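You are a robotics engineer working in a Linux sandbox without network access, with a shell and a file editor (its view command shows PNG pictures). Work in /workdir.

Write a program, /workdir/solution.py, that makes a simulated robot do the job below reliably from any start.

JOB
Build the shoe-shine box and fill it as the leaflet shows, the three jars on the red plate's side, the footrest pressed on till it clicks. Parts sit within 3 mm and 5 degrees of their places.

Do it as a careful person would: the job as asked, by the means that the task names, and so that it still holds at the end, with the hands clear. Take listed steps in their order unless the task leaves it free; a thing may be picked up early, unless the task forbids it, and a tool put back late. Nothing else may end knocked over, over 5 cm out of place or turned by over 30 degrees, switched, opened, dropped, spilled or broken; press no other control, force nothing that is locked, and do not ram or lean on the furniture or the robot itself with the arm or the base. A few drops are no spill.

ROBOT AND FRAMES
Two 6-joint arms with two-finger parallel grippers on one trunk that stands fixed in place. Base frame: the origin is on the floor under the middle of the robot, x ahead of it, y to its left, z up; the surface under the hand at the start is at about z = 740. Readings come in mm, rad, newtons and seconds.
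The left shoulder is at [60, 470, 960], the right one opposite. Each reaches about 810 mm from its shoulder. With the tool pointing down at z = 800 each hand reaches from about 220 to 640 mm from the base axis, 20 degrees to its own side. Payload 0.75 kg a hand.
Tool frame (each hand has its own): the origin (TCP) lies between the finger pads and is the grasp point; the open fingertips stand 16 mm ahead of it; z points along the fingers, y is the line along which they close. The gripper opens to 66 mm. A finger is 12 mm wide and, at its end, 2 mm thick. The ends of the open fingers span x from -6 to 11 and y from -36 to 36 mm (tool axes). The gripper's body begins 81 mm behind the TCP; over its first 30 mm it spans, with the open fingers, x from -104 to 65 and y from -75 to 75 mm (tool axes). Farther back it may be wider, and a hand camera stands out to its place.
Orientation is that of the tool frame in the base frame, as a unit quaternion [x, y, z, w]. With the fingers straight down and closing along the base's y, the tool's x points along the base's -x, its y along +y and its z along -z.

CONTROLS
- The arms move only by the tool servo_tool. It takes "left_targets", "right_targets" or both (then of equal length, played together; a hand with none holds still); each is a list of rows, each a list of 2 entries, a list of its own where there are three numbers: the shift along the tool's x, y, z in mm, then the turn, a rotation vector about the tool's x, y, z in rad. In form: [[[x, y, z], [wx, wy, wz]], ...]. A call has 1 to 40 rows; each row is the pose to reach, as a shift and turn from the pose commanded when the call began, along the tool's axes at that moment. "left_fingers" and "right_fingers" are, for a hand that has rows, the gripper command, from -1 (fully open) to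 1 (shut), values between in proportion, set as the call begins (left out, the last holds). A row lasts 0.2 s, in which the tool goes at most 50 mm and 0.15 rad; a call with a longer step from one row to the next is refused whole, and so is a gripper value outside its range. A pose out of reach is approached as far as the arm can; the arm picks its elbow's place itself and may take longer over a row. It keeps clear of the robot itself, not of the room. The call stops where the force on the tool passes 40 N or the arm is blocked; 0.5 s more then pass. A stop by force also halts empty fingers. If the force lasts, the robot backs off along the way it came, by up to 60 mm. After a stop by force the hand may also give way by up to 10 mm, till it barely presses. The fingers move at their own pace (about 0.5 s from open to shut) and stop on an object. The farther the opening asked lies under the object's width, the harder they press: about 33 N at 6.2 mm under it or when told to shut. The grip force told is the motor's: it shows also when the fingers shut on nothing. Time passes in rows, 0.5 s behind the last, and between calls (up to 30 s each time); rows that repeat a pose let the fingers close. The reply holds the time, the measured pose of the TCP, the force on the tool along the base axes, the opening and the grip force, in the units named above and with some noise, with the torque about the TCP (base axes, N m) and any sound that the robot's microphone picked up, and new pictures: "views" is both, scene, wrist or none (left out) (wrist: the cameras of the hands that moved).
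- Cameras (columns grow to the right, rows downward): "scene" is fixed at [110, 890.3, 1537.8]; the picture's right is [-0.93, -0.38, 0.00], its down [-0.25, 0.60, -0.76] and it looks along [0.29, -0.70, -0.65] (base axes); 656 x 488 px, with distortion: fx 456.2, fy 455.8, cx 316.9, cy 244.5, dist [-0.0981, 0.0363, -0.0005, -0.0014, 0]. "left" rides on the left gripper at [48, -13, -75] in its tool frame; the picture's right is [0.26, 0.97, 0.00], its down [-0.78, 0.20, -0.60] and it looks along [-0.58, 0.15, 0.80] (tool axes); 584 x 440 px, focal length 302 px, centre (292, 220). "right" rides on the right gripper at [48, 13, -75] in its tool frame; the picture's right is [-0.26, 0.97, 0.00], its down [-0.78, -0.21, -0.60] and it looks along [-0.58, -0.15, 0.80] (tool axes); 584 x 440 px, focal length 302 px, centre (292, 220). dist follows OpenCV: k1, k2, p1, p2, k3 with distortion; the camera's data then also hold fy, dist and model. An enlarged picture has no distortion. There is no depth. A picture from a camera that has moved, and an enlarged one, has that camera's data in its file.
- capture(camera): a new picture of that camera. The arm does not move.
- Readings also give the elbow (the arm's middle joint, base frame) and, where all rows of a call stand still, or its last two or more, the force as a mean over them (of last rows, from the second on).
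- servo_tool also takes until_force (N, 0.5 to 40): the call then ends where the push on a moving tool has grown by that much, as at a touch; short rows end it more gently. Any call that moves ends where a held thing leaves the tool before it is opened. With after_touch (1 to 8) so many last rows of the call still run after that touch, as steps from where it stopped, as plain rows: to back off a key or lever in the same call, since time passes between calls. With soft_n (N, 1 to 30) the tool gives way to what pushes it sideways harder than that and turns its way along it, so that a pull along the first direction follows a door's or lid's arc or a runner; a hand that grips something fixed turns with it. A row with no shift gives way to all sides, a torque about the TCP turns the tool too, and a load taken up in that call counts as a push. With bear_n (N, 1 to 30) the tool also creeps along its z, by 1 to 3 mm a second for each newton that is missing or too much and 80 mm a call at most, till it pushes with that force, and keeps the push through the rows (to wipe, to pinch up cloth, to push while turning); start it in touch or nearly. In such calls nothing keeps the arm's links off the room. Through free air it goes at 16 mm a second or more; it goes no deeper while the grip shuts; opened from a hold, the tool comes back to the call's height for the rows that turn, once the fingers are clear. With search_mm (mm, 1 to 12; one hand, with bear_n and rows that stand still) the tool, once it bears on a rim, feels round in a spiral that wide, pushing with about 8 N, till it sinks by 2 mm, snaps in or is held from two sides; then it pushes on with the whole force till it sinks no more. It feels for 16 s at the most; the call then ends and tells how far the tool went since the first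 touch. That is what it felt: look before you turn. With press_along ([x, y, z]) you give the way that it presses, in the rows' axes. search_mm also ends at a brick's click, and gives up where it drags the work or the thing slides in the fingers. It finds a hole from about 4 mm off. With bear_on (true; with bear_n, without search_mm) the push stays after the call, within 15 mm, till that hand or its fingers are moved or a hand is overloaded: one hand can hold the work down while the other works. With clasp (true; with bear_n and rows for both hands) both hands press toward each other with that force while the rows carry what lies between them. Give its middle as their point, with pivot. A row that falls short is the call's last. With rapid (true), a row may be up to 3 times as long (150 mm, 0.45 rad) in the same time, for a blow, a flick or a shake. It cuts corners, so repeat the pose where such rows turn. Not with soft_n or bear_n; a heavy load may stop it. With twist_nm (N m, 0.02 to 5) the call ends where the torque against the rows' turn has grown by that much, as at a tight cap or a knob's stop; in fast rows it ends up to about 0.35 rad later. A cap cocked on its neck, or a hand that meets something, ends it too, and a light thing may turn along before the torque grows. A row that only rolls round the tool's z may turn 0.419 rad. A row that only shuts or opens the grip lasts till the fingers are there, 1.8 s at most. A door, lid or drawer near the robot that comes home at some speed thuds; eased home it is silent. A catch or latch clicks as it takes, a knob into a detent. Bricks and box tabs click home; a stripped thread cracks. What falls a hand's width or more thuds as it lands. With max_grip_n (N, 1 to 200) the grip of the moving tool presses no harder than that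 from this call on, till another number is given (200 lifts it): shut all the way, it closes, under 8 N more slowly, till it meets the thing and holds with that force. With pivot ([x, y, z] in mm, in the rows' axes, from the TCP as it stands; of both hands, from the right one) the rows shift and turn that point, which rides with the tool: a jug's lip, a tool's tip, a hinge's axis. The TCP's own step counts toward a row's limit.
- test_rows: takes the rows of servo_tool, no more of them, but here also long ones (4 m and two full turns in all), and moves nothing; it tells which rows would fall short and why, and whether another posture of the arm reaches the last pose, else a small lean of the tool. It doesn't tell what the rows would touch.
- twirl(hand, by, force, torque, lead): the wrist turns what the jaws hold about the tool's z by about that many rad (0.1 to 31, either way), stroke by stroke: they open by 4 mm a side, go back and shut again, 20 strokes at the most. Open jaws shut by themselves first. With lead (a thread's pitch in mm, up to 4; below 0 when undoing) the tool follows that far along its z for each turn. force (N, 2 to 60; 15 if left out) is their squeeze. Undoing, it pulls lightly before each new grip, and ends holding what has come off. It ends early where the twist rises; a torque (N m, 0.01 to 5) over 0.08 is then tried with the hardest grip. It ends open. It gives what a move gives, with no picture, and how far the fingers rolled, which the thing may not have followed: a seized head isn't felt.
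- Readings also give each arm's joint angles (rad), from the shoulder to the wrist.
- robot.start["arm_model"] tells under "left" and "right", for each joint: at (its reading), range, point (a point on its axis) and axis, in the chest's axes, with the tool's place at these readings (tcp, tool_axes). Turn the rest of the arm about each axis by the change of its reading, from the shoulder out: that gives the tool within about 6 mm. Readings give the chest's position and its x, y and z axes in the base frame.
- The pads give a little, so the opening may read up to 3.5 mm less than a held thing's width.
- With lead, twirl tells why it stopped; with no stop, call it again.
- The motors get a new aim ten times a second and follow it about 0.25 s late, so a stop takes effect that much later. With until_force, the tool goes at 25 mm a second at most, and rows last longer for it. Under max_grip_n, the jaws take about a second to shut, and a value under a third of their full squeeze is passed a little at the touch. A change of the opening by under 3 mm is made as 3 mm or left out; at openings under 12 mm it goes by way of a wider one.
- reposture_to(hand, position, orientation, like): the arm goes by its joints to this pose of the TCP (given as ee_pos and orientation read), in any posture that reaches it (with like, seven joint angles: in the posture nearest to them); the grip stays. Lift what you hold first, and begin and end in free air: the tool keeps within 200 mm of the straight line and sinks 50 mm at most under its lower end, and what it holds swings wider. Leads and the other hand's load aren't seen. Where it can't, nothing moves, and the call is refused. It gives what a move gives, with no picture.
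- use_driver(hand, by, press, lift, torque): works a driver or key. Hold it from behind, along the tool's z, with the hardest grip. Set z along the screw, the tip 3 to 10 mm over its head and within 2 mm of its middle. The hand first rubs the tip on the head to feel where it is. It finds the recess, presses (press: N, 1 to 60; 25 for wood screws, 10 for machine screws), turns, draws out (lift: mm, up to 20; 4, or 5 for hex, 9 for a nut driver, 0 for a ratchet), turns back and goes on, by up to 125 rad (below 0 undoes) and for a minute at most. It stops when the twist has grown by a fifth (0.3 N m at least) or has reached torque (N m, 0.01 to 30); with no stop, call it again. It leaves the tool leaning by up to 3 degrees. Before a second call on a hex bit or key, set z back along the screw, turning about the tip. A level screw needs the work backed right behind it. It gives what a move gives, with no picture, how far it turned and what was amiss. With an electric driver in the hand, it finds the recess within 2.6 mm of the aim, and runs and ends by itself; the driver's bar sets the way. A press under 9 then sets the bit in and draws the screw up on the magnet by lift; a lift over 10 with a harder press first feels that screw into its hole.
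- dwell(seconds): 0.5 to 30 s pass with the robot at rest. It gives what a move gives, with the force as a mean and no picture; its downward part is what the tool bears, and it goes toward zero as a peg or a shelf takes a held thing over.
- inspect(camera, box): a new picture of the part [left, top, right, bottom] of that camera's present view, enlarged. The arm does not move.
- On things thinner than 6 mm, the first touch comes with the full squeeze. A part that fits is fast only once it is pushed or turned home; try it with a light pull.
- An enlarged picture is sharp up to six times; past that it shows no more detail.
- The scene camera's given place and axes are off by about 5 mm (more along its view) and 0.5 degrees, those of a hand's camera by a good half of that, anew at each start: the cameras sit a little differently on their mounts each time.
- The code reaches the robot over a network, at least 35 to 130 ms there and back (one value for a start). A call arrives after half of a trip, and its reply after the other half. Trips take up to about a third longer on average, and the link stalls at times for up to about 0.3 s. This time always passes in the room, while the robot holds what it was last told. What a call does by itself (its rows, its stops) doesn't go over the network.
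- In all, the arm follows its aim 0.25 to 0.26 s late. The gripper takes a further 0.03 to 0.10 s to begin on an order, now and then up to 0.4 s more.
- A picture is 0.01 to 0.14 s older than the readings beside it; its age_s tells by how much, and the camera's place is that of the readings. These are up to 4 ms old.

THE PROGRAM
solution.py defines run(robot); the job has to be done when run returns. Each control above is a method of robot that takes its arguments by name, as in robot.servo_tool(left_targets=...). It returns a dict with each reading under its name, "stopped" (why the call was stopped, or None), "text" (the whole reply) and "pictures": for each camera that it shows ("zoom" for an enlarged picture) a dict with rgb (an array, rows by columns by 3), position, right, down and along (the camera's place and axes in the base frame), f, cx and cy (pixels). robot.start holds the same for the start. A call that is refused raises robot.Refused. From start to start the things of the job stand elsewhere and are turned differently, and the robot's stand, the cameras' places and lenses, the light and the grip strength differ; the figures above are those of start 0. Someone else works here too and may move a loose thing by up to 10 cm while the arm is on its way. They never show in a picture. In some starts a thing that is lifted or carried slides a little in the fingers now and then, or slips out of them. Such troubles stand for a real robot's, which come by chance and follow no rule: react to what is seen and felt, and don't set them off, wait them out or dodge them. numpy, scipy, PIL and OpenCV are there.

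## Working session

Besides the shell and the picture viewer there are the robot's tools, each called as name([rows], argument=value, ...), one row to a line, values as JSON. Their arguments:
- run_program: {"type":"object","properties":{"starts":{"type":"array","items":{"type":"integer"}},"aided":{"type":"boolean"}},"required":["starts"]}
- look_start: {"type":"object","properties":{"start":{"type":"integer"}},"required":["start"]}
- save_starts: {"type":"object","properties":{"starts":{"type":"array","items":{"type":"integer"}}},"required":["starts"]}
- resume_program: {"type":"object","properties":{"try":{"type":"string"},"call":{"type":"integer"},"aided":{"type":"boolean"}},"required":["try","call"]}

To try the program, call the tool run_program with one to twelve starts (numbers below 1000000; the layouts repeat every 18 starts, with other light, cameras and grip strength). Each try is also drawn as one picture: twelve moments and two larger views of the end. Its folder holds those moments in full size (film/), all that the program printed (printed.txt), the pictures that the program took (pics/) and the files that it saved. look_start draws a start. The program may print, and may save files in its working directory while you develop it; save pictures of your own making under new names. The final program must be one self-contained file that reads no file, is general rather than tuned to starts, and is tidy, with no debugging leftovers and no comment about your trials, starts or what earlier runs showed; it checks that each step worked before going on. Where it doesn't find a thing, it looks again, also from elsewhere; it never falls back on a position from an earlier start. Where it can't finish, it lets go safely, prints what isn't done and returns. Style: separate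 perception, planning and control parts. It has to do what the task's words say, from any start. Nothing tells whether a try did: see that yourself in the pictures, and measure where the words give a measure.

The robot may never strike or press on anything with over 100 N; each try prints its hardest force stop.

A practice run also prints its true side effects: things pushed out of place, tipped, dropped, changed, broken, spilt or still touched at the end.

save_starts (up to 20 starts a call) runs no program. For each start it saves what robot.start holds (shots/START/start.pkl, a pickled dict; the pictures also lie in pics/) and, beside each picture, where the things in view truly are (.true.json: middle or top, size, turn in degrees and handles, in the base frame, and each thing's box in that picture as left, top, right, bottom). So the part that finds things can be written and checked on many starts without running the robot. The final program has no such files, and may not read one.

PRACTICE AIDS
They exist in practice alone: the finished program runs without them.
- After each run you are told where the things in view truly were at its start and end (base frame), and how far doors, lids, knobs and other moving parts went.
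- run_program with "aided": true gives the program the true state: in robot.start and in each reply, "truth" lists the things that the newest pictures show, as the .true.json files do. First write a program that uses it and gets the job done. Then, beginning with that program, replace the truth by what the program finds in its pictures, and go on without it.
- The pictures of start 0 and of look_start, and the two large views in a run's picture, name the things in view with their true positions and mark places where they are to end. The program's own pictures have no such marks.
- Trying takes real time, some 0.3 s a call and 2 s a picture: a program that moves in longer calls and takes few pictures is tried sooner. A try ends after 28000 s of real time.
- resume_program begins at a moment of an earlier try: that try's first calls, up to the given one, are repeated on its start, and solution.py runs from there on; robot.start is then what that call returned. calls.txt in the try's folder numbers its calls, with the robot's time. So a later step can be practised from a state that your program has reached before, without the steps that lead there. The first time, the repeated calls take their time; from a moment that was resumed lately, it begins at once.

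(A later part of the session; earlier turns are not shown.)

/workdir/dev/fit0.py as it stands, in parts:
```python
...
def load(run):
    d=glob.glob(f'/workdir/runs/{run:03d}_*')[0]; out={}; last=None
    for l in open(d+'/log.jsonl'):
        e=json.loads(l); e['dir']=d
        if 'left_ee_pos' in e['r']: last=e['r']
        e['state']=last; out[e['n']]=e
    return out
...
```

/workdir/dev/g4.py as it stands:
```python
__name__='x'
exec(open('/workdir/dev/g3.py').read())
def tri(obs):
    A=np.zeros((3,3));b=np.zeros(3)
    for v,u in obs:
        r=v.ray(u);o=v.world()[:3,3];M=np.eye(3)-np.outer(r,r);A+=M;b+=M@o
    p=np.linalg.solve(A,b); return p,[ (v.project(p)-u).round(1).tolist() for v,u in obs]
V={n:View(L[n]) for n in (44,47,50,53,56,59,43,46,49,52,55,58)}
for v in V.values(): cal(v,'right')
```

```bash
cd /workdir; ls; ls src dev runs; cat src/a_geometry.py
```

```text
dev
pics
runs
shots
solution.py
src
start0
dev:
c1.py
c2.py
c3.py
cal6.pkl
e1.py
e2.py
e3.py
e4.py
e5.py
e6.py
e7.py
e8.py
fit0.py
g1.pkl
g1.py
g10.py
g2.py
g3.py
g4.py
g5.py
g6.py
g7.py
g8.py
g9.py
mont.py
v
xbase.py

runs:
002_start1
003_start15
004_start0
005_start12
006_start17
007_start17
008_start17
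009_start17
010_start12
011_start12
011_start17
012_start12
012_start17
012_start3
012_start5
012_start7
012_start9

src:
a_geometry.py
import itertools

import cv2
import numpy as np
from scipy.spatial import ConvexHull
from scipy.spatial.transform import Rotation

# ======================================================================================
# Geometry
# ======================================================================================

RAD = np.pi / 180
UP = np.array([0.0, 0.0, 1.0])


def vec(*values):
    return np.array(values, float)


def norm(v, axis=None):
    return np.linalg.norm(v, axis=axis)


def unit(v):
    v = np.asarray(v, float)
    return v / (np.linalg.norm(v, axis=-1, keepdims=True) + 1e-12)


def wrap(angle, period=2 * np.pi):
    return (angle + period / 2) % period - period / 2


def rot_x(a):
    c, s = np.cos(a), np.sin(a)
    return np.array([[1, 0, 0], [0, c, -s], [0, s, c]])


def rot_y(a):
    c, s = np.cos(a), np.sin(a)
    return np.array([[c, 0, s], [0, 1, 0], [-s, 0, c]])


def rot_z(a):
    c, s = np.cos(a), np.sin(a)
    return np.array([[c, -s, 0], [s, c, 0], [0, 0, 1]])


def rot_exp(w):
    return cv2.Rodrigues(np.array(w, float))[0]


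def rot_log(R):
    return Rotation.from_matrix(R).as_rotvec()


def pose(R=None, p=(0, 0, 0)):
    T = np.eye(4)
    if R is not None:
        T[:3, :3] = R
    T[:3, 3] = p
    return T


def shift(x=0.0, y=0.0, z=0.0):
    return pose(None, (x, y, z))


def upright(x, y, z, yaw=0.0):
    return pose(rot_z(yaw), (x, y, z))


def inverse(T):
    return pose(T[:3, :3].T, -T[:3, :3].T @ T[:3, 3])


def apply(T, points):
    return np.asarray(points, float) @ T[:3, :3].T + T[:3, 3]


def twist(d):
    """The pose that a shift d[:3] and a rotation vector d[3:] describe."""
    return pose(rot_exp(d[3:]), d[:3])


def untwist(T):
    return np.r_[T[:3, 3], rot_log(T[:3, :3])]


def yaw_of(T):
    return float(np.arctan2(T[1, 0] - T[0, 1], T[0, 0] + T[1, 1]))


def tilt_of(T):
    return float(np.arccos(np.clip(T[2, 2], -1, 1)))


def spread(x, y, z, rx, ry, rz):
    """Standard deviations of a pose, given in mm and degrees."""
    return vec(x, y, z, rx * RAD, ry * RAD, rz * RAD)


class Frame:
    """A pose that rides on a parent frame, or stands in the base frame."""

    def __init__(self, T=None, parent=None):
        self.T = np.eye(4) if T is None else T.copy()
        self.parent = parent

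    def world(self):
        return self.T if self.parent is None else self.parent.world() @ self.T

    def chain(self):
        return [self] + ([] if self.parent is None else self.parent.chain())

    def put(self, T):
        self.T = T.copy() if self.parent is None else inverse(self.parent.world()) @ T

    def attach(self, parent):
        T = self.world()
        self.parent = parent
        self.put(T)


class Shape:
    """The edges of a thing, as points with tangents, and its volume, as convex solids."""

    def __init__(self):
        self.points = np.zeros((0, 3))
        self.tangents = np.zeros((0, 3))
        self.outward = np.zeros((0, 3))
        self.edge = np.zeros(0, int)
        self.tubes = []
        self.solids = []
        self.corners = []

    def _add_edge(self, points, tangents, outward):
        number = self.edge[-1] + 1 if len(self.edge) else 0
        self.points = np.vstack([self.points, points])
        self.tangents = np.vstack([self.tangents, np.broadcast_to(tangents, points.shape)])
        self.outward = np.vstack([self.outward, np.broadcast_to(outward, points.shape)])
        self.edge = np.r_[self.edge, np.full(len(points), number)]

    def line(self, a, b, outward=(0, 0, 1)):
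        a, b = vec(*a), vec(*b)
        length = norm(b - a)
        margin = min(1.0, 0.3 * length)
        along = np.linspace(margin, length - margin, max(2, int(length)))
        self._add_edge(a + along[:, None] * unit(b - a), unit(b - a), unit(outward))
        return self

    def ring(self, z, radius, x=0.0, y=0.0, facing=1.0):
        a = np.linspace(0, 2 * np.pi, max(24, int(6 * radius)), endpoint=False)
        radial = np.c_[np.cos(a), np.sin(a), 0 * a]
        self._add_edge(vec(x, y, z) + radius * radial, np.cross(UP, radial), unit(radial + facing * UP))
        return self

    def solid(self, corners):
        corners = np.array(corners, float)
        planes = ConvexHull(corners).equations
        _, first = np.unique(planes.round(5), axis=0, return_index=True)
        self.solids.append(planes[first])
        self.corners.append(corners)
        return self

    def block(self, box):
        return self.solid(list(itertools.product(box[0:2], box[2:4], box[4:6])))

    def lathe(self, profile, x=0.0, y=0.0):
        """A round body from (z, radius) pairs."""
        a = np.linspace(0, 2 * np.pi, 16, endpoint=False)
        for (z0, r0), (z1, r1) in zip(profile[:-1], profile[1:]):
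            if z1 > z0:
                self.solid([(x + r * np.cos(t), y + r * np.sin(t), z) for z, r in ((z0, r0), (z1, r1)) for t in a])
                self.tubes.append((x, y, z0, r0, z1, r1))
        return self

    def carved(self, add, cut=()):
        """A body of the boxes `add` less the boxes `cut`, each (x0, x1, y0, y1, z0, z1)."""
        boxes = np.array(list(add) + list(cut), float)
        grid = [np.unique(boxes[:, 2 * k:2 * k + 2]) for k in range(3)]
        full = np.zeros([len(g) - 1 for g in grid], bool)
        for n, box in enumerate(boxes):
            full[tuple(slice(*np.searchsorted(grid[k], box[2 * k:2 * k + 2])) for k in range(3))] = n < len(add)
        self._carved_edges(grid, np.pad(full, 1))
        self._carved_solids(grid, full)
        return self

    def _carved_edges(self, grid, full):
        signs = np.array([[-1, -1], [-1, 1], [1, -1], [1, 1]])
        for k in range(3):
            u, v = [axis for axis in range(3) if axis != k]
            cells = full.transpose(u, v, k)
            for i, j in itertools.product(range(len(grid[u])), range(len(grid[v]))):
                around = [tuple(c) for c in cells[i:i + 2, j:j + 2, 1:-1].reshape(4, -1).T]
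                start = 0
                for filled, run in itertools.groupby(around):
                    end = start + len(list(run))
                    if sum(filled) in (1, 3):
                        a, b, outward = np.zeros((3, 3))
                        a[[u, v, k]] = grid[u][i], grid[v][j], grid[k][start]
                        b[[u, v, k]] = grid[u][i], grid[v][j], grid[k][end]
                        outward[[u, v]] = -signs[list(filled)].sum(0)
                        self.line(a, b, outward)
                    start = end

    def _carved_solids(self, grid, full):
        todo = full.copy()
        while todo.any():
            low = np.argwhere(todo)[0]
            span = np.array([low, low + 1])
            for k, (end, step) in itertools.product(range(3), ((1, 1), (0, -1))):
                while 0 <= span[end, k] + step <= full.shape[k]:
                    span[end, k] += step
                    if not full[tuple(map(slice, *span))].all():
                        span[end, k] -= step
                        break
            todo[tuple(map(slice, *span))] = False
            self.block([grid[k][span[end, k]] for k in range(3) for end in (0, 1)])

    def done(self):
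        corners = np.vstack(self.corners)
        self.low, self.high = corners.min(0), corners.max(0)
        self.middle = (self.low + self.high) / 2
        self.radius = norm(self.high - self.low) / 2
        self.planes = np.vstack(self.solids)
        self.first_plane = np.cumsum([0] + [len(s) for s in self.solids[:-1]])
        return self

    def contour(self, eye):
        """Edge points, tangents, outward directions and edge numbers as seen from `eye`."""
        parts = [(self.points, self.tangents, self.outward, self.edge)]
        for n, (x, y, z0, r0, z1, r1) in enumerate(self.tubes):
            slope = (r1 - r0) / (z1 - z0)
            away = np.hypot(eye[0] - x, eye[1] - y)
            reach = r0 + slope * (eye[2] - z0)
            if abs(reach) >= away or z1 - z0 < 3:
                continue
            z = np.linspace(z0 + 0.7, z1 - 0.7, int(z1 - z0))
            for side in (0, 1):
                a = np.arctan2(eye[1] - y, eye[0] - x) + (2 * side - 1) * np.arccos(reach / away)
                radial = vec(np.cos(a), np.sin(a), 0)
                points = vec(x, y, 0) + np.outer(r0 + slope * (z - z0), radial) + np.outer(z, UP)
                parts.append((points, np.tile(unit(UP + slope * radial), (len(z), 1)),
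                              np.tile(radial, (len(z), 1)), np.full(len(z), 1000 + 2 * n + side)))
        return [np.concatenate(column) for column in zip(*parts)]

    def crossing(self, points, eye):
        """How many mm of the way from each point to `eye` lie inside the shape."""
        a = points @ self.planes[:, :3].T + self.planes[:, 3]
        b = self.planes[:, :3] @ eye + self.planes[:, 3]
        slope = np.where(np.abs(a - b) < 1e-9, 1e-9, a - b)
        t = a / slope
        enter = np.maximum.reduceat(np.where(slope > 0, t, 0), self.first_plane, axis=1).clip(0, None)
        leave = np.minimum.reduceat(np.where(slope < 0, t, 1), self.first_plane, axis=1).clip(None, 1)
        return (leave - enter).clip(0, None).max(1) * norm(points - eye, 1)

    def distance(self, points):
        """A lower bound of each point's distance from the shape, below zero inside it."""
        a = points @ self.planes[:, :3].T + self.planes[:, 3]
        return np.maximum.reduceat(a, self.first_plane, axis=1).min(1)


class Body(Frame):
    def __init__(self, shape, T=None, parent=None):
        super().__init__(T, parent)
        self.shape = shape
```

```bash
cd /workdir; cat dev/xbase.py; cat dev/fit0.py
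```

```text
import json, time, pickle, os
import numpy as np, cv2
from scipy.spatial.transform import Rotation as Rot

def rv(v): return Rot.from_rotvec(np.asarray(v,float)).as_matrix()
def lg(R): return Rot.from_matrix(R).as_rotvec()
def pose(R=np.eye(3),p=(0,0,0)):
    T=np.eye(4); T[:3,:3]=R; T[:3,3]=p; return T
def inv(T): return pose(T[:3,:3].T,-T[:3,:3].T@T[:3,3])
DOWN=np.diag([-1.,1,-1])
def tool(p,yaw=0,tilt=0,roll=0):
    "yaw: direction the camera looks; tilt: fingers lean outward"
    return pose(rv([0,0,np.radians(yaw)])@rv([0,-np.radians(tilt),0])@DOWN@rv([0,0,np.radians(roll)]),p)

class Log:
    def __init__(s,robot):
        s.r=robot; s.n=0; s.f=open('log.jsonl','w'); s.last=robot.start; s.rec('start',{},robot.start)
    def rec(s,name,kw,r):
        d={k:v for k,v in r.items() if k!='pictures'}
        for c,p in r.get('pictures',{}).items(): cv2.imwrite(f'p{s.n:04d}_{c}.png',p['rgb'][:,:,::-1],[cv2.IMWRITE_PNG_COMPRESSION,1])
        d['pics']={c:{k:v for k,v in p.items() if k!='rgb'} for c,p in r.get('pictures',{}).items()}
        s.f.write(json.dumps(dict(n=s.n,call=name,kw=kw,r=d),default=lambda o:o.tolist())+'\n'); s.f.flush()
    def __call__(s,name,**kw):
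        r=getattr(s.r,name)(**kw); s.n+=1; s.rec(name,kw,r)
        if 'left_ee_pos' in r: s.last=r
        return r

class Arm:
    def __init__(s,log,side):
        s.L=log; s.side=side; s.cmd=s.read()
    def read(s):
        r=s.L.last
        return pose(Rot.from_quat(r[s.side+'_orientation']).as_matrix(),r[s.side+'_ee_pos'])
    def rows(s,T,step=40,turn=0.13,hold=0):
        D=inv(s.cmd)@T; w=lg(D[:3,:3]); d=D[:3,3]
        n=max(1,int(np.ceil(max(np.linalg.norm(d)/step,np.linalg.norm(w)/turn))))
        return [[(d*k/n).tolist(),(w*k/n).tolist()] for k in list(range(1,n+1))+[n]*hold]
    def go(s,T,step=40,turn=0.13,hold=0,fingers=None,**kw):
        if not ok(s.side,T): print('UNREACHABLE',T[:3,3].round(),ik(s.side,T)); return None
        a={s.side+'_targets':s.rows(T,step,turn,hold)}
        if fingers is not None: a[s.side+'_fingers']=fingers
        r=s.L('servo_tool',**a,**kw); s.cmd=T.copy()
        E=inv(T)@s.read()
        print(s.L.n,s.side,'t',r['t'],'stop',r['stopped'],'cmd',T[:3,3].round(1),'err',(s.read()[:3,3]-T[:3,3]).round(1),np.degrees(lg(E[:3,:3])).round(2),'F',r[s.side+'_ft_force'],'gap',r[s.side+'_finger_gap'])
        return r
    def cap(s): return s.L('capture',camera=s.side)
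    def zoom(s,u,v,z):
        w,h=292/z,220/z
        u=min(max(u,w),584-w); v=min(max(v,h),440-h)
        return s.L('inspect',camera=s.side,box=[int(u-w),int(v-h),int(u+w),int(v+h)])
CAMP={'left':np.array([48,-13,-75.]),'right':np.array([48,13,-75.])}
CAMA={'left':np.array([-.577,.154,.802]),'right':np.array([-.577,-.154,.802])}
def look(side,target,dist,yaw,tilt=0,roll=0):
    T=tool((0,0,0),yaw,tilt,roll); R=T[:3,:3]
    T[:3,3]=np.array(target)-R@(CAMP[side]+dist*CAMA[side]); return T

SH={'left':np.array([60,470,960.]),'right':np.array([60,-470,960.])}
SG={'left':-1,'right':1}
UA=np.hypot(60,300); UOFF=np.arctan2(60,300)
def rx(a): c,s=np.cos(a),np.sin(a); return np.array([[1,0,0],[0,c,-s],[0,s,c]])
def ry(a): c,s=np.cos(a),np.sin(a); return np.array([[c,0,s],[0,1,0],[-s,0,c]])
def rz(a): c,s=np.cos(a),np.sin(a); return np.array([[c,-s,0],[s,c,0],[0,0,1]])
TOOL=np.array([[0,0,1],[0,1,0],[-1,0,0.]])
def fk(side,q,full=False):
    g=SG[side]; R0=rz(g*q[0]); R1=R0@ry(q[1]); e=SH[side]+R1@[60,0,300]
    R2=R1@ry(q[2]-np.pi/2); w=e+R2@[300,0,0]; R3=R2@rx(g*q[3]); R4=R3@ry(q[4]); R5=R4@rx(g*q[5])
    T=pose(R5@TOOL,w+R4@[199.8,0,0])
    if full: return T,np.array([SH[side],SH[side],e,w,w,w]),np.array([[0,0,g],R0[:,1],R0[:,1],g*R2[:,0],R3[:,1],g*R4[:,0]])
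    return T
QLO=np.array([-3.054,-1.815,0.035,-3.054,-1.8326,-3.054]); QHI=np.array([3.054,1.2217,3.1067,3.054,2.199,3.054])
def ik(side,T,flip=1):
    g=SG[side]; w=T[:3,3]-199.8*T[:3,2]-SH[side]; q0=g*np.arctan2(w[1],w[0]); r=np.hypot(w[0],w[1]); d=np.hypot(r,w[2])
    if d>UA+300-1e-6: return None
    a=np.arccos((UA**2+d*d-300**2)/(2*UA*d)); b=np.arccos((UA**2+300**2-d*d)/(2*UA*300))
    q1=np.arctan2(r,w[2])-a-UOFF; q2=np.pi-b+UOFF
    M=(rz(g*q0)@ry(q1+q2-np.pi/2)).T@T[:3,:3]@TOOL.T
    q4=flip*np.arccos(np.clip(M[0,0],-1,1))
    q3=g*np.arctan2(flip*M[1,0],-flip*M[2,0]); q5=g*np.arctan2(flip*M[0,1],flip*M[0,2])
    return np.array([q0,q1,q2,q3,q4,q5])
def ok(side,T,m=0.08):
    q=ik(side,T)
    return q is not None and q[2]>0.45 and np.all(q>QLO+m) and np.all(q<QHI-m) and q[4]>0.25
# offline fitter used to measure the parts
import json,glob,sys,pickle
exec(open('/workdir/src/a_geometry.py').read())
np.set_printoptions(suppress=True,linewidth=200,precision=3)
def load(run):
    d=glob.glob(f'/workdir/runs/{run:03d}_*')[0]; out={}; last=None
    for l in open(d+'/log.jsonl'):
        e=json.loads(l); e['dir']=d
        if 'left_ee_pos' in e['r']: last=e['r']
        e['state']=last; out[e['n']]=e
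    return out
def campose(p): 
    R=np.array([p['right'],p['down'],p['along']]).T; U,_,V=np.linalg.svd(R); return pose(U@V,p['position'])
class View(Frame):
    def __init__(s,e,cam=None,file=None):
        cam=cam or list(e['r']['pics'])[0]; p=e['r']['pics'][cam]
        super().__init__(campose(p)); s.T0=s.T.copy(); s.f=p['f']; s.c=vec(p['cx'],p['cy']); s.e=e
        s.rgb=cv2.imread(file or f"{e['dir']}/p{e['n']:04d}_{cam}.png")[:,:,::-1].copy()
        s.img=cv2.GaussianBlur(s.rgb.astype(np.float32),(0,0),0.7); s.size=vec(s.rgb.shape[1],s.rgb.shape[0])
    def project(s,P):
        Q=apply(inverse(s.world()),P); return Q[...,:2]/Q[...,2:]*s.f+s.c-PIX
    def ray(s,u): return unit(s.world()[:3,:3]@np.r_[(np.asarray(u)+PIX-s.c)/s.f,1])
    def hit(s,u,z):
        r=s.ray(u); o=s.world()[:3,3]; return o+r*(z-o[2])/r[2]
PIX=0.5
def samples(v,b,occ,spacing=5):
    W=b.world(); C=v.world(); eye=C[:3,3]
    P0,D0,O,E=b.shape.contour(apply(inverse(W),eye))
    P=apply(W,P0); D=D0@W[:3,:3].T
    Q=apply(inverse(C),P); u=v.project(P); du=v.project(P+0.1*D)-u; L=norm(du,1)*10
    k=(Q[:,2]>10)&(u>4).all(1)&(u<v.size-5).all(1)&(L>0.25*v.f/Q[:,2])
    c=np.floor(np.cumsum(L*k)/spacing); k&=np.r_[True,np.diff(c)>0]
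    k=np.flatnonzero(k); Pt=P[k]+0.05*O[k]@W[:3,:3].T; ok=np.ones(len(k),bool)
    for o in occ:
        I=inverse(o.world()); ok&=o.shape.crossing(apply(I,Pt),apply(I,eye))<(0.3 if o is b else 1.5)
    k=k[ok]; t=unit(du[k]); n=np.c_[-t[:,1],t[:,0]]
    Q=Q[k]; G=(np.c_[n,-(n*Q[:,:2]).sum(1)/Q[:,2]]*v.f/Q[:,2:])@C[:3,:3].T
    return dict(P=P[k],P0=P0[k],D0=D0[k],u=u[k],n=n,t=t,G=G,E=E[k])
def peaks(v,S,R,minstr=1.5):
    s=np.arange(-R-1,R+1.01,0.5); acc=0
    for dt in (-1.5,0,1.5):
        U=(S['u'][:,None]+s[None,:,None]*S['n'][:,None]+dt*S['t'][:,None]).astype(np.float32)
        acc=acc+cv2.remap(v.img,U[...,0],U[...,1],cv2.INTER_CUBIC,borderMode=cv2.BORDER_REPLICATE)/3
    g=norm(acc[:,2:]-acc[:,:-2],2); s=s[1:-1]
    a,b,c=g[:,:-2],g[:,1:-1],g[:,2:]; pk=(b>a)&(b>=c)&(b>minstr)
    off=s[1:-1]+0.25*(a-c)/np.minimum(a-2*b+c,-1e-6)
    sc=np.where(pk,np.sqrt(np.minimum(b,15))*np.exp(-0.5*(s[1:-1]/(0.6*R))**2),0); j=sc.argmax(1); i=np.arange(len(j))
    return off[i,j],np.where(sc[i,j]>0,np.minimum(b[i,j],8)/8,0)
def fit(views,bodies,free,occ=None,Rs=(12,8,5,3,3,2),dims=None,build=None,mask=None,verbose=False):
    "free: {frame: sigma6}; dims: {name:value} free dims; build(dims)->sets body.shape"
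    fr=list(free); T0={f:f.T.copy() for f in fr}; names=list(dims or {}); N=6*len(fr)+len(names); d0=dict(dims or {})
    for R in Rs:
        rows=[];res=[];ws=[]
        if names:
            alt=[]
            for nm in names:
                build({**dims,nm:dims[nm]+1e-3}); alt.append({b:b.shape for b in bodies})
            build(dims)
        for v in views:
            for b in bodies:
                S=samples(v,b,occ or bodies)
                if mask: 
                    k=mask(v,S); S={a:x[k] for a,x in S.items()}
                if len(S['u'])==0: continue
                r,w=peaks(v,S,R); J=np.zeros((len(r),N))
                for i,f in enumerate(fr):
                    sg=(f in b.chain())-(f in v.chain())
                    if sg:
                        W=f.world(); J[:,6*i:6*i+3]=sg*S['G']@W[:3,:3]; J[:,6*i+3:6*i+6]=sg*np.cross(S['P']-W[:3,3],S['G'])@W[:3,:3]
                if names:
                    from scipy.spatial import cKDTree
                    eye=apply(inverse(b.world()),v.world()[:3,3])
                    for i,nm in enumerate(names):
                        Pa,Da,_,_=alt[i][b].contour(eye); _,j=cKDTree(np.c_[Pa,5*np.abs(Da)]).query(np.c_[S['P0'],5*np.abs(S['D0'])])
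                        d=Pa[j]-S['P0']; d-=S['D0']*(d*S['D0']).sum(1,keepdims=True); d/=1e-3; d[norm(d,1)>3]=0
                        J[:,6*len(fr)+i]=(S['G']*(d@b.world()[:3,:3].T)).sum(1)
                rows.append(J);res.append(r);ws.append(w)
        J=np.vstack(rows);r=np.concatenate(res);w0=np.concatenate(ws)
        sig=np.r_[np.concatenate([free[f] for f in fr]),np.full(len(names),3.)]+1e-6
        x0=np.r_[np.concatenate([untwist(inverse(T0[f])@f.T) for f in fr]),[dims[n]-d0[n] for n in names]]
        x=np.zeros(N)
        for it in range(8):
            c=max(R*0.7**it,0.7); e=r-J@x; w=w0/(1+(e/c)**2)**2
            H=J.T@(J*w[:,None])+np.diag(1/sig**2); x=np.linalg.solve(H,J.T@(w*r)-x0/sig**2)
        for i,f in enumerate(fr): f.T=f.T@twist(x[6*i:6*i+6])
        if names and R<=5:
            for i,n in enumerate(names): dims[n]+=x[6*len(fr)+i]
            build(dims)
        e=r-J@x; inl=(np.abs(e)<1)&(w0>0)
        if verbose: print(R,len(r),inl.mean().round(2),e[inl].std().round(2))
    sd=np.sqrt(np.diag(np.linalg.inv(H)))
    if names: print({n:(round(float(dims[n]),2),round(float(sd[6*len(fr)+i]),2)) for i,n in enumerate(names)})
    return inl.mean(),e[inl].std(),sd
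def draw(v,bodies,occ=None,k=1,gain=1.3):
    im=(255*(v.rgb/255.)**(1/gain)).astype(np.uint8)[:,:,::-1].copy()
    if k!=1: im=cv2.resize(im,None,fx=k,fy=k,interpolation=cv2.INTER_CUBIC)
    for b in bodies:
        for u in samples(v,b,occ or bodies,4)['u']:
            x,y=((u+0.5)*k-0.5).round().astype(int); im[y:y+1+(k>1),x:x+1+(k>1)]=(0,255,255)
    cv2.putText(im,str(v.e['n']),(3,14),0,0.5,(255,255,255)); return im
def sheet(ims,cols=3,name='a'):
    h=max(i.shape[0] for i in ims); w=max(i.shape[1] for i in ims); W=np.zeros((h*((len(ims)+cols-1)//cols),w*cols,3),np.uint8)
    for k,i in enumerate(ims): W[h*(k//cols):h*(k//cols)+i.shape[0],w*(k%cols):w*(k%cols)+i.shape[1]]=i
    cv2.imwrite(f'/workdir/dev/v/{name}.png',W)
def pnp(v,P,U):
    K=np.array([[v.f,0,v.c[0]-PIX],[0,v.f,v.c[1]-PIX],[0,0,1]]); I=inverse(v.T)
    ok,r,t=cv2.solvePnP(np.array(P,float),np.array(U,float),K,None,rot_log(I[:3,:3]).reshape(3,1).copy(),I[:3,3].reshape(3,1).copy(),True)
    v.T=inverse(pose(rot_exp(r.ravel()),t.ravel()))
def notfinger(v,S):
    U=S['u'].round().astype(int); k=np.ones(len(U),bool)
    if not hasattr(v,'dark'):
        g=cv2.GaussianBlur(v.rgb.astype(np.float32),(0,0),1.5); d=((g.max(2)<50)&(g.max(2)-g.min(2)<11)).astype(np.uint8)
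        d=cv2.morphologyEx(d,cv2.MORPH_OPEN,np.ones((13,13))); v.dark=cv2.dilate(d,np.ones((9,9)))
    return v.dark[U[:,1],U[:,0]]==0
```

View /workdir/start0/pics/000_scene.png

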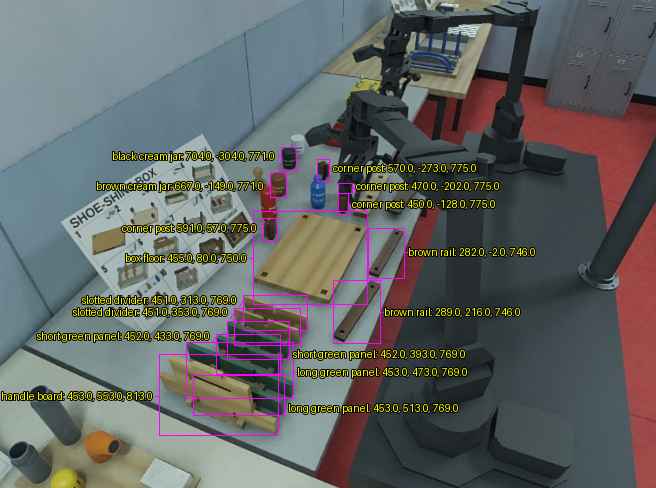

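```bash
cd /workdir; cat /tmp/tr.py; python3 - <<'E'
import json,glob
for s in range(18):
    d={}
    for f in glob.glob(f'shots/{s}/pics/*.true.json'):
        j=json.load(open(f))
        if s==0 and 'scene' in f: print(json.dumps(j)[:700])
E
ls shots/0 shots/0/pics; cat dev/g5.py | head -60; cat dev/g10.py; ls dev/v | head -80
```

```text
import json,glob,pickle
for s in range(18):
    seen={}
    for c in ['scene','left','right']:
        for t in json.load(open(f'shots/{s}/pics/000_{c}.true.json'))['things']:
            seen[(t['name'],tuple(t['centre']))]=t
    d=pickle.load(open(f'shots/{s}/start.pkl','rb'))
    print('==',s,'cam',d['pictures']['scene']['position'],d['left_ee_pos'],d['right_ee_pos'],d['chest position'])
    for k in sorted(seen):
        t=seen[k]
        print('  ',t['name'],t['centre'],t['size'],t['yaw'],t['tilt'],[x for x in t if x not in('name','centre','size','yaw','tilt','box','foot_top_z')])
{"time_s": 0.0, "things": [{"name": "box floor", "centre": [455.0, 80.0, 750.0], "size": [290.0, 197.0, 20.0], "yaw": -90.0, "tilt": 0, "foot_top_z": [740.0, 760.0], "box": [253, 211, 367, 304]}, {"name": "long green panel", "centre": [453.0, 513.0, 769.0], "size": [233.0, 10.0, 46.0], "yaw": -1.0, "tilt": 0, "foot_top_z": [746.0, 792.0], "box": [193, 375, 284, 415]}, {"name": "short green panel", "centre": [452.0, 433.0, 769.0], "size": [139.0, 10.0, 46.0], "yaw": -1.0, "tilt": 0, "foot_top_z": [746.0, 792.0], "box": [216, 334, 280, 374]}, {"name": "slotted divider", "centre": [451.0, 353.0, 769.0], "size": [153.0, 6.0, 46.0], "yaw": -1.0, "tilt": 0, "foot_top_z": [746.0, 792.0], "box": [23
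shots/0:
pics
start.pkl

shots/0/pics:
000_left.json
000_left.png
000_left.true.json
000_right.json
000_right.png
000_right.true.json
000_scene.json
000_scene.png
000_scene.true.json
exec(open('/workdir/dev/g4.py').read())
def post_shape():
    s=Shape().carved([(-14,14,-14,14,0,46),(-6.85,6.85,-6.85,6.85,-12,0)],[(8,14,-5.6,5.6,0,46),(-5.6,5.6,8,14,0,46)])
    return s.lathe([(46,4.5),(56.5,4.5),(58,3)]).ring(58,3).done()
D2=dict(jr=23.5,jh=62,jt=22,cr=22.5,ch=99,ct=21,br=22.5,b1=66,b2=80,bc=13,bh=101,bt=12,ur=22,u1=18,u2=30,un=9,u3=52,uk=14,u4=58,u5=74,u6=80,ut=9,ub=20)
def sh2(d):
    jar=Shape().lathe([(0,d['jr']),(d['jh']-1.5,d['jr']),(d['jh'],d['jt'])]).ring(d['jh'],d['jt']).ring(1,d['jr'],facing=-1).done()
    can=Shape().lathe([(0,d['cr']),(d['ch']-1.5,d['cr']),(d['ch'],d['ct'])]).ring(d['ch'],d['ct']).ring(1,d['cr'],facing=-1).done()
    bot=Shape().lathe([(0,d['br']),(d['b1'],d['br']),(d['b2'],d['bc']),(d['bh']-1,d['bc']),(d['bh'],d['bt'])]).ring(d['bh'],d['bt']).ring(d['b1'],d['br']).ring(1,d['br'],facing=-1).done()
    bru=Shape().lathe([(0,d['ub']),(d['u1'],d['ub']),(d['u1'],d['ur']),(d['u2'],d['ur']),(d['u2'],d['un']),(d['u3'],d['un']),(d['u4'],d['uk']),(d['u5'],d['uk']),(d['u6'],d['ut'])]).ring(d['u2'],d['ur']).ring(d['u1'],d['ur'],facing=-1).done()
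    return [jar,jar,jar,can,bot,bru]
It=[Body(s,upright(x,y,740)) for s,(x,y) in zip(sh2(D2),[(475,-326),(662,-69),(632,-231),(560,-175),(474,-183),(726,-186)])]
Po=[Body(post_shape(),upright(x,y,752,a*RAD)) for x,y,a in [(546,-356,-65),(565,-280,42),(574,-108,-107),(635,-155,-103)]]
def b2(d):
    for b,s in zip(It,sh2({**D2,**d})): b.shape=s
vs=[V[n] for n in (44,47,50)]
fr={v:spread(3,3,3,.3,.3,.3) for v in vs}; fr.update({b:spread(.5,.5,.01,.01,.01,1) for b in Po+It[:2]})
fit(vs,Po+It[:2],fr,occ=Po+It,Rs=(6,5,4,3,2),mask=notfinger,verbose=True)
fr.update({b:spread(3,3,.01,.01,.01,.01) for b in It[2:]})
d=dict(D2)
fit(vs,Po+It,fr,Rs=(6,5,5,4,4,3,3,2,2),dims=d,build=b2,mask=notfinger,verbose=True)
sheet([draw(v,Po+It,k=2) for v in vs],2,'a')
for b in It: print(untwist(b.T))
exec(open('/workdir/dev/fit0.py').read())
M={'left':pose(rot_exp(vec(-31.2,-24.0,72.42)*RAD),(48.3,-13,-74.8))}
print(M['left'].round(4))
S=np.diag([1,-1,1.]); M['right']=pose(S@M['left'][:3,:3]@np.diag([-1,1,1.]),(48.3,13,-74.8)); print(rot_log(M['right'][:3,:3])/RAD)
D=dict(a0=-4,a1=8,b0=-16,b1=17,i0=0,i1=3,t0=2,o1=13,zt=16,w=2,wz=5,w0=-8,w1=10)
def finger(d,s):
    sh=Shape(); A=[(d['a0'],d['i0'],d['zt']),(d['a1'],d['i0'],d['zt']),(d['a1'],d['t0'],d['zt']),(d['a0'],d['t0'],d['zt'])]
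    B=[(d['b0'],d['i1'],-25),(d['b1'],d['i1'],-25),(d['b1'],d['o1'],-25),(d['b0'],d['o1'],-25)]
    A=np.array(A)*[1,s,1]; B=np.array(B)*[1,s,1]; c=A.mean(0)
    for k in range(4):
        sh.line(A[k],B[k],A[k]-c); sh.line(A[k],A[(k+1)%4],(0,0,1))
    return sh.solid(np.r_[A,B]).done()
Fs=[Body(finger(D,s),shift(0,33*s,0)) for s in (-1,1)]
def build(d):
    for b,s in zip(Fs,(-1,1)): b.shape=finger({**D,**d},s)
Vs=[]
for i in range(18):
    s=pickle.load(open(f'/workdir/shots/{i}/start.pkl','rb'))
    for h in M:
        e=dict(n=i,r=dict(pics=s['pictures'])); v=View(e,h,f'/workdir/shots/{i}/pics/000_{h}.png'); v.T=M[h].copy(); v.h=h; Vs.append(v)
# mean pictures first
ms=[]
for h in M:
    v=[w for w in Vs if w.h==h]; m=np.mean([w.rgb for w in v],0); import copy; c=copy.copy(v[0]); c.rgb=m.astype(np.uint8); ms.append(c)
sheet([draw(v,Fs,k=1.5) for v in ms+Vs[:4]],2,'a')
a.png
b.png
c.png
scenes0.png
scenes1.png
scenes2.png
```

```bash
cd /workdir; python3 - <<'E'
import json,pickle,numpy as np,cv2
ims=[]
for s in range(18):
    seen={}
    for c in ['scene','left','right']:
        for t in json.load(open(f'shots/{s}/pics/000_{c}.true.json'))['things']:
            seen[(t['name'],tuple(t['centre']))]=t
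    im=np.full((330,330,3),255,np.uint8)
    k=0.235
    P=lambda x,y:(int(165-y*k),int(300-x*k*1.0-40))
    im=np.full((200,330,3),255,np.uint8); P=lambda x,y:(int(165-y*k),int(200-x*k))
    for sy in (470,-470):
        cv2.circle(im,P(60,sy),int(590*k),(200,200,255),1)
    for t in seen.values():
        c=t['centre']; a=np.radians(t['yaw']); w,h=t['size'][0]/2,t['size'][1]/2
        if t['tilt']>45: w=h=25
        pts=np.array([P(c[0]+np.cos(a)*u-np.sin(a)*v,c[1]+np.sin(a)*u+np.cos(a)*v) for u,v in((-w,-h),(w,-h),(w,h),(-w,h))])
        col=(0,0,200) if 'post' in t['name'] else (0,130,0) if 'green' in t['name'] else (200,0,0) if 'jar' in t['name'] else (0,0,0)
        cv2.polylines(im,[pts],True,col,1)
    cv2.putText(im,str(s),(3,14),0,0.5,(0,0,0)); ims.append(im)
    f=[t for t in seen.values() if t['name']=='box floor'][0]
    print(s,f['centre'][:2],f['yaw'],'rails',[(t['centre'][:2],t['yaw']) for t in seen.values() if 'rail' in t['name']], sorted(set(t['name'] for t in seen.values())-{'box floor','brown rail','corner post','long green panel','short green panel','slotted divider','handle board'}))
W=np.vstack([np.hstack(ims[i:i+4]+[np.zeros_like(ims[0])]*(4-len(ims[i:i+4]))) for i in range(0,18,4)])
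cv2.imwrite('dev/v/a.png',W)
E
```

```text
0 [455.0, 80.0] -90.0 rails [([289.0, 216.0], 172.0), ([282.0, -2.0], -5.0)] ['black cream jar', 'brown cream jar']
1 [505.0, 80.0] -90.0 rails [([349.0, 306.0], -167.0), ([349.0, -68.0], -12.0)] ['black cream jar', 'brown cream jar']
2 [480.0, 93.0] -93.0 rails [([335.0, 298.0], 2.0), ([313.0, 60.0], 15.0)] ['black cream jar', 'brown cream jar']
3 [459.0, 93.0] -93.0 rails [([291.0, 248.0], 7.0), ([279.0, -32.0], -3.0)] ['black cream jar', 'white cream jar']
4 [494.0, -16.0] -80.0 rails [([316.0, 98.0], 16.0), ([323.0, -128.0], 6.0)] ['black cream jar', 'brown cream jar']
5 [476.0, 136.0] -88.0 rails [([308.0, 358.0], -19.0), ([321.0, 97.0], 9.0)] ['black cream jar', 'brown cream jar']
6 [435.0, 77.0] -92.0 rails [([281.0, 218.0], 0.0), ([277.0, -38.0], -2.0)] ['black cream jar', 'brown cream jar']
7 [438.0, -13.0] -92.0 rails [([289.0, 130.0], 1.0), ([298.0, -92.0], 1.0)] ['black cream jar', 'brown cream jar']
8 [437.0, -53.0] -92.0 rails [([284.0, 151.0], 5.0), ([289.0, -109.0], 2.0)] ['black cream jar', 'brown cream jar', 'white cream jar']
9 [457.0, 85.0] -95.0 rails [([305.0, 263.0], -2.0), ([301.0, 0.0], -7.0)] ['black cream jar', 'brown cream jar']
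10 [501.0, -3.0] -88.0 rails [([289.0, 135.0], -169.0), ([274.0, -95.0], -1.0)] ['black cream jar', 'brown cream jar']
11 [498.0, 134.0] -90.0 rails [([332.0, 267.0], -6.0), ([336.0, 34.0], -162.0)] ['black cream jar', 'brown cream jar']
12 [484.0, 142.0] 81.0 rails [([278.0, 281.0], 2.0), ([272.0, 48.0], -1.0)] ['black cream jar', 'brown cream jar']
13 [455.0, 30.0] -90.0 rails [([300.0, 201.0], -16.0), ([297.0, -15.0], 6.0)] ['black cream jar', 'brown cream jar']
14 [500.0, 12.0] -84.0 rails [([329.0, 205.0], 0.0), ([329.0, -69.0], -1.0)] ['black cream jar', 'brown cream jar']
15 [446.0, -17.0] -96.0 rails [([284.0, 113.0], 1.0), ([285.0, -142.0], -2.0)] ['black cream jar', 'brown cream jar']
16 [509.0, 70.0] -93.0 rails [([292.0, 322.0], -12.0), ([304.0, 110.0], 18.0)] ['black cream jar', 'brown cream jar']
17 [455.0, 80.0] -90.0 rails [([289.0, 232.0], -8.0), ([287.0, -29.0], 0.0)] ['black cream jar', 'brown cream jar']
```

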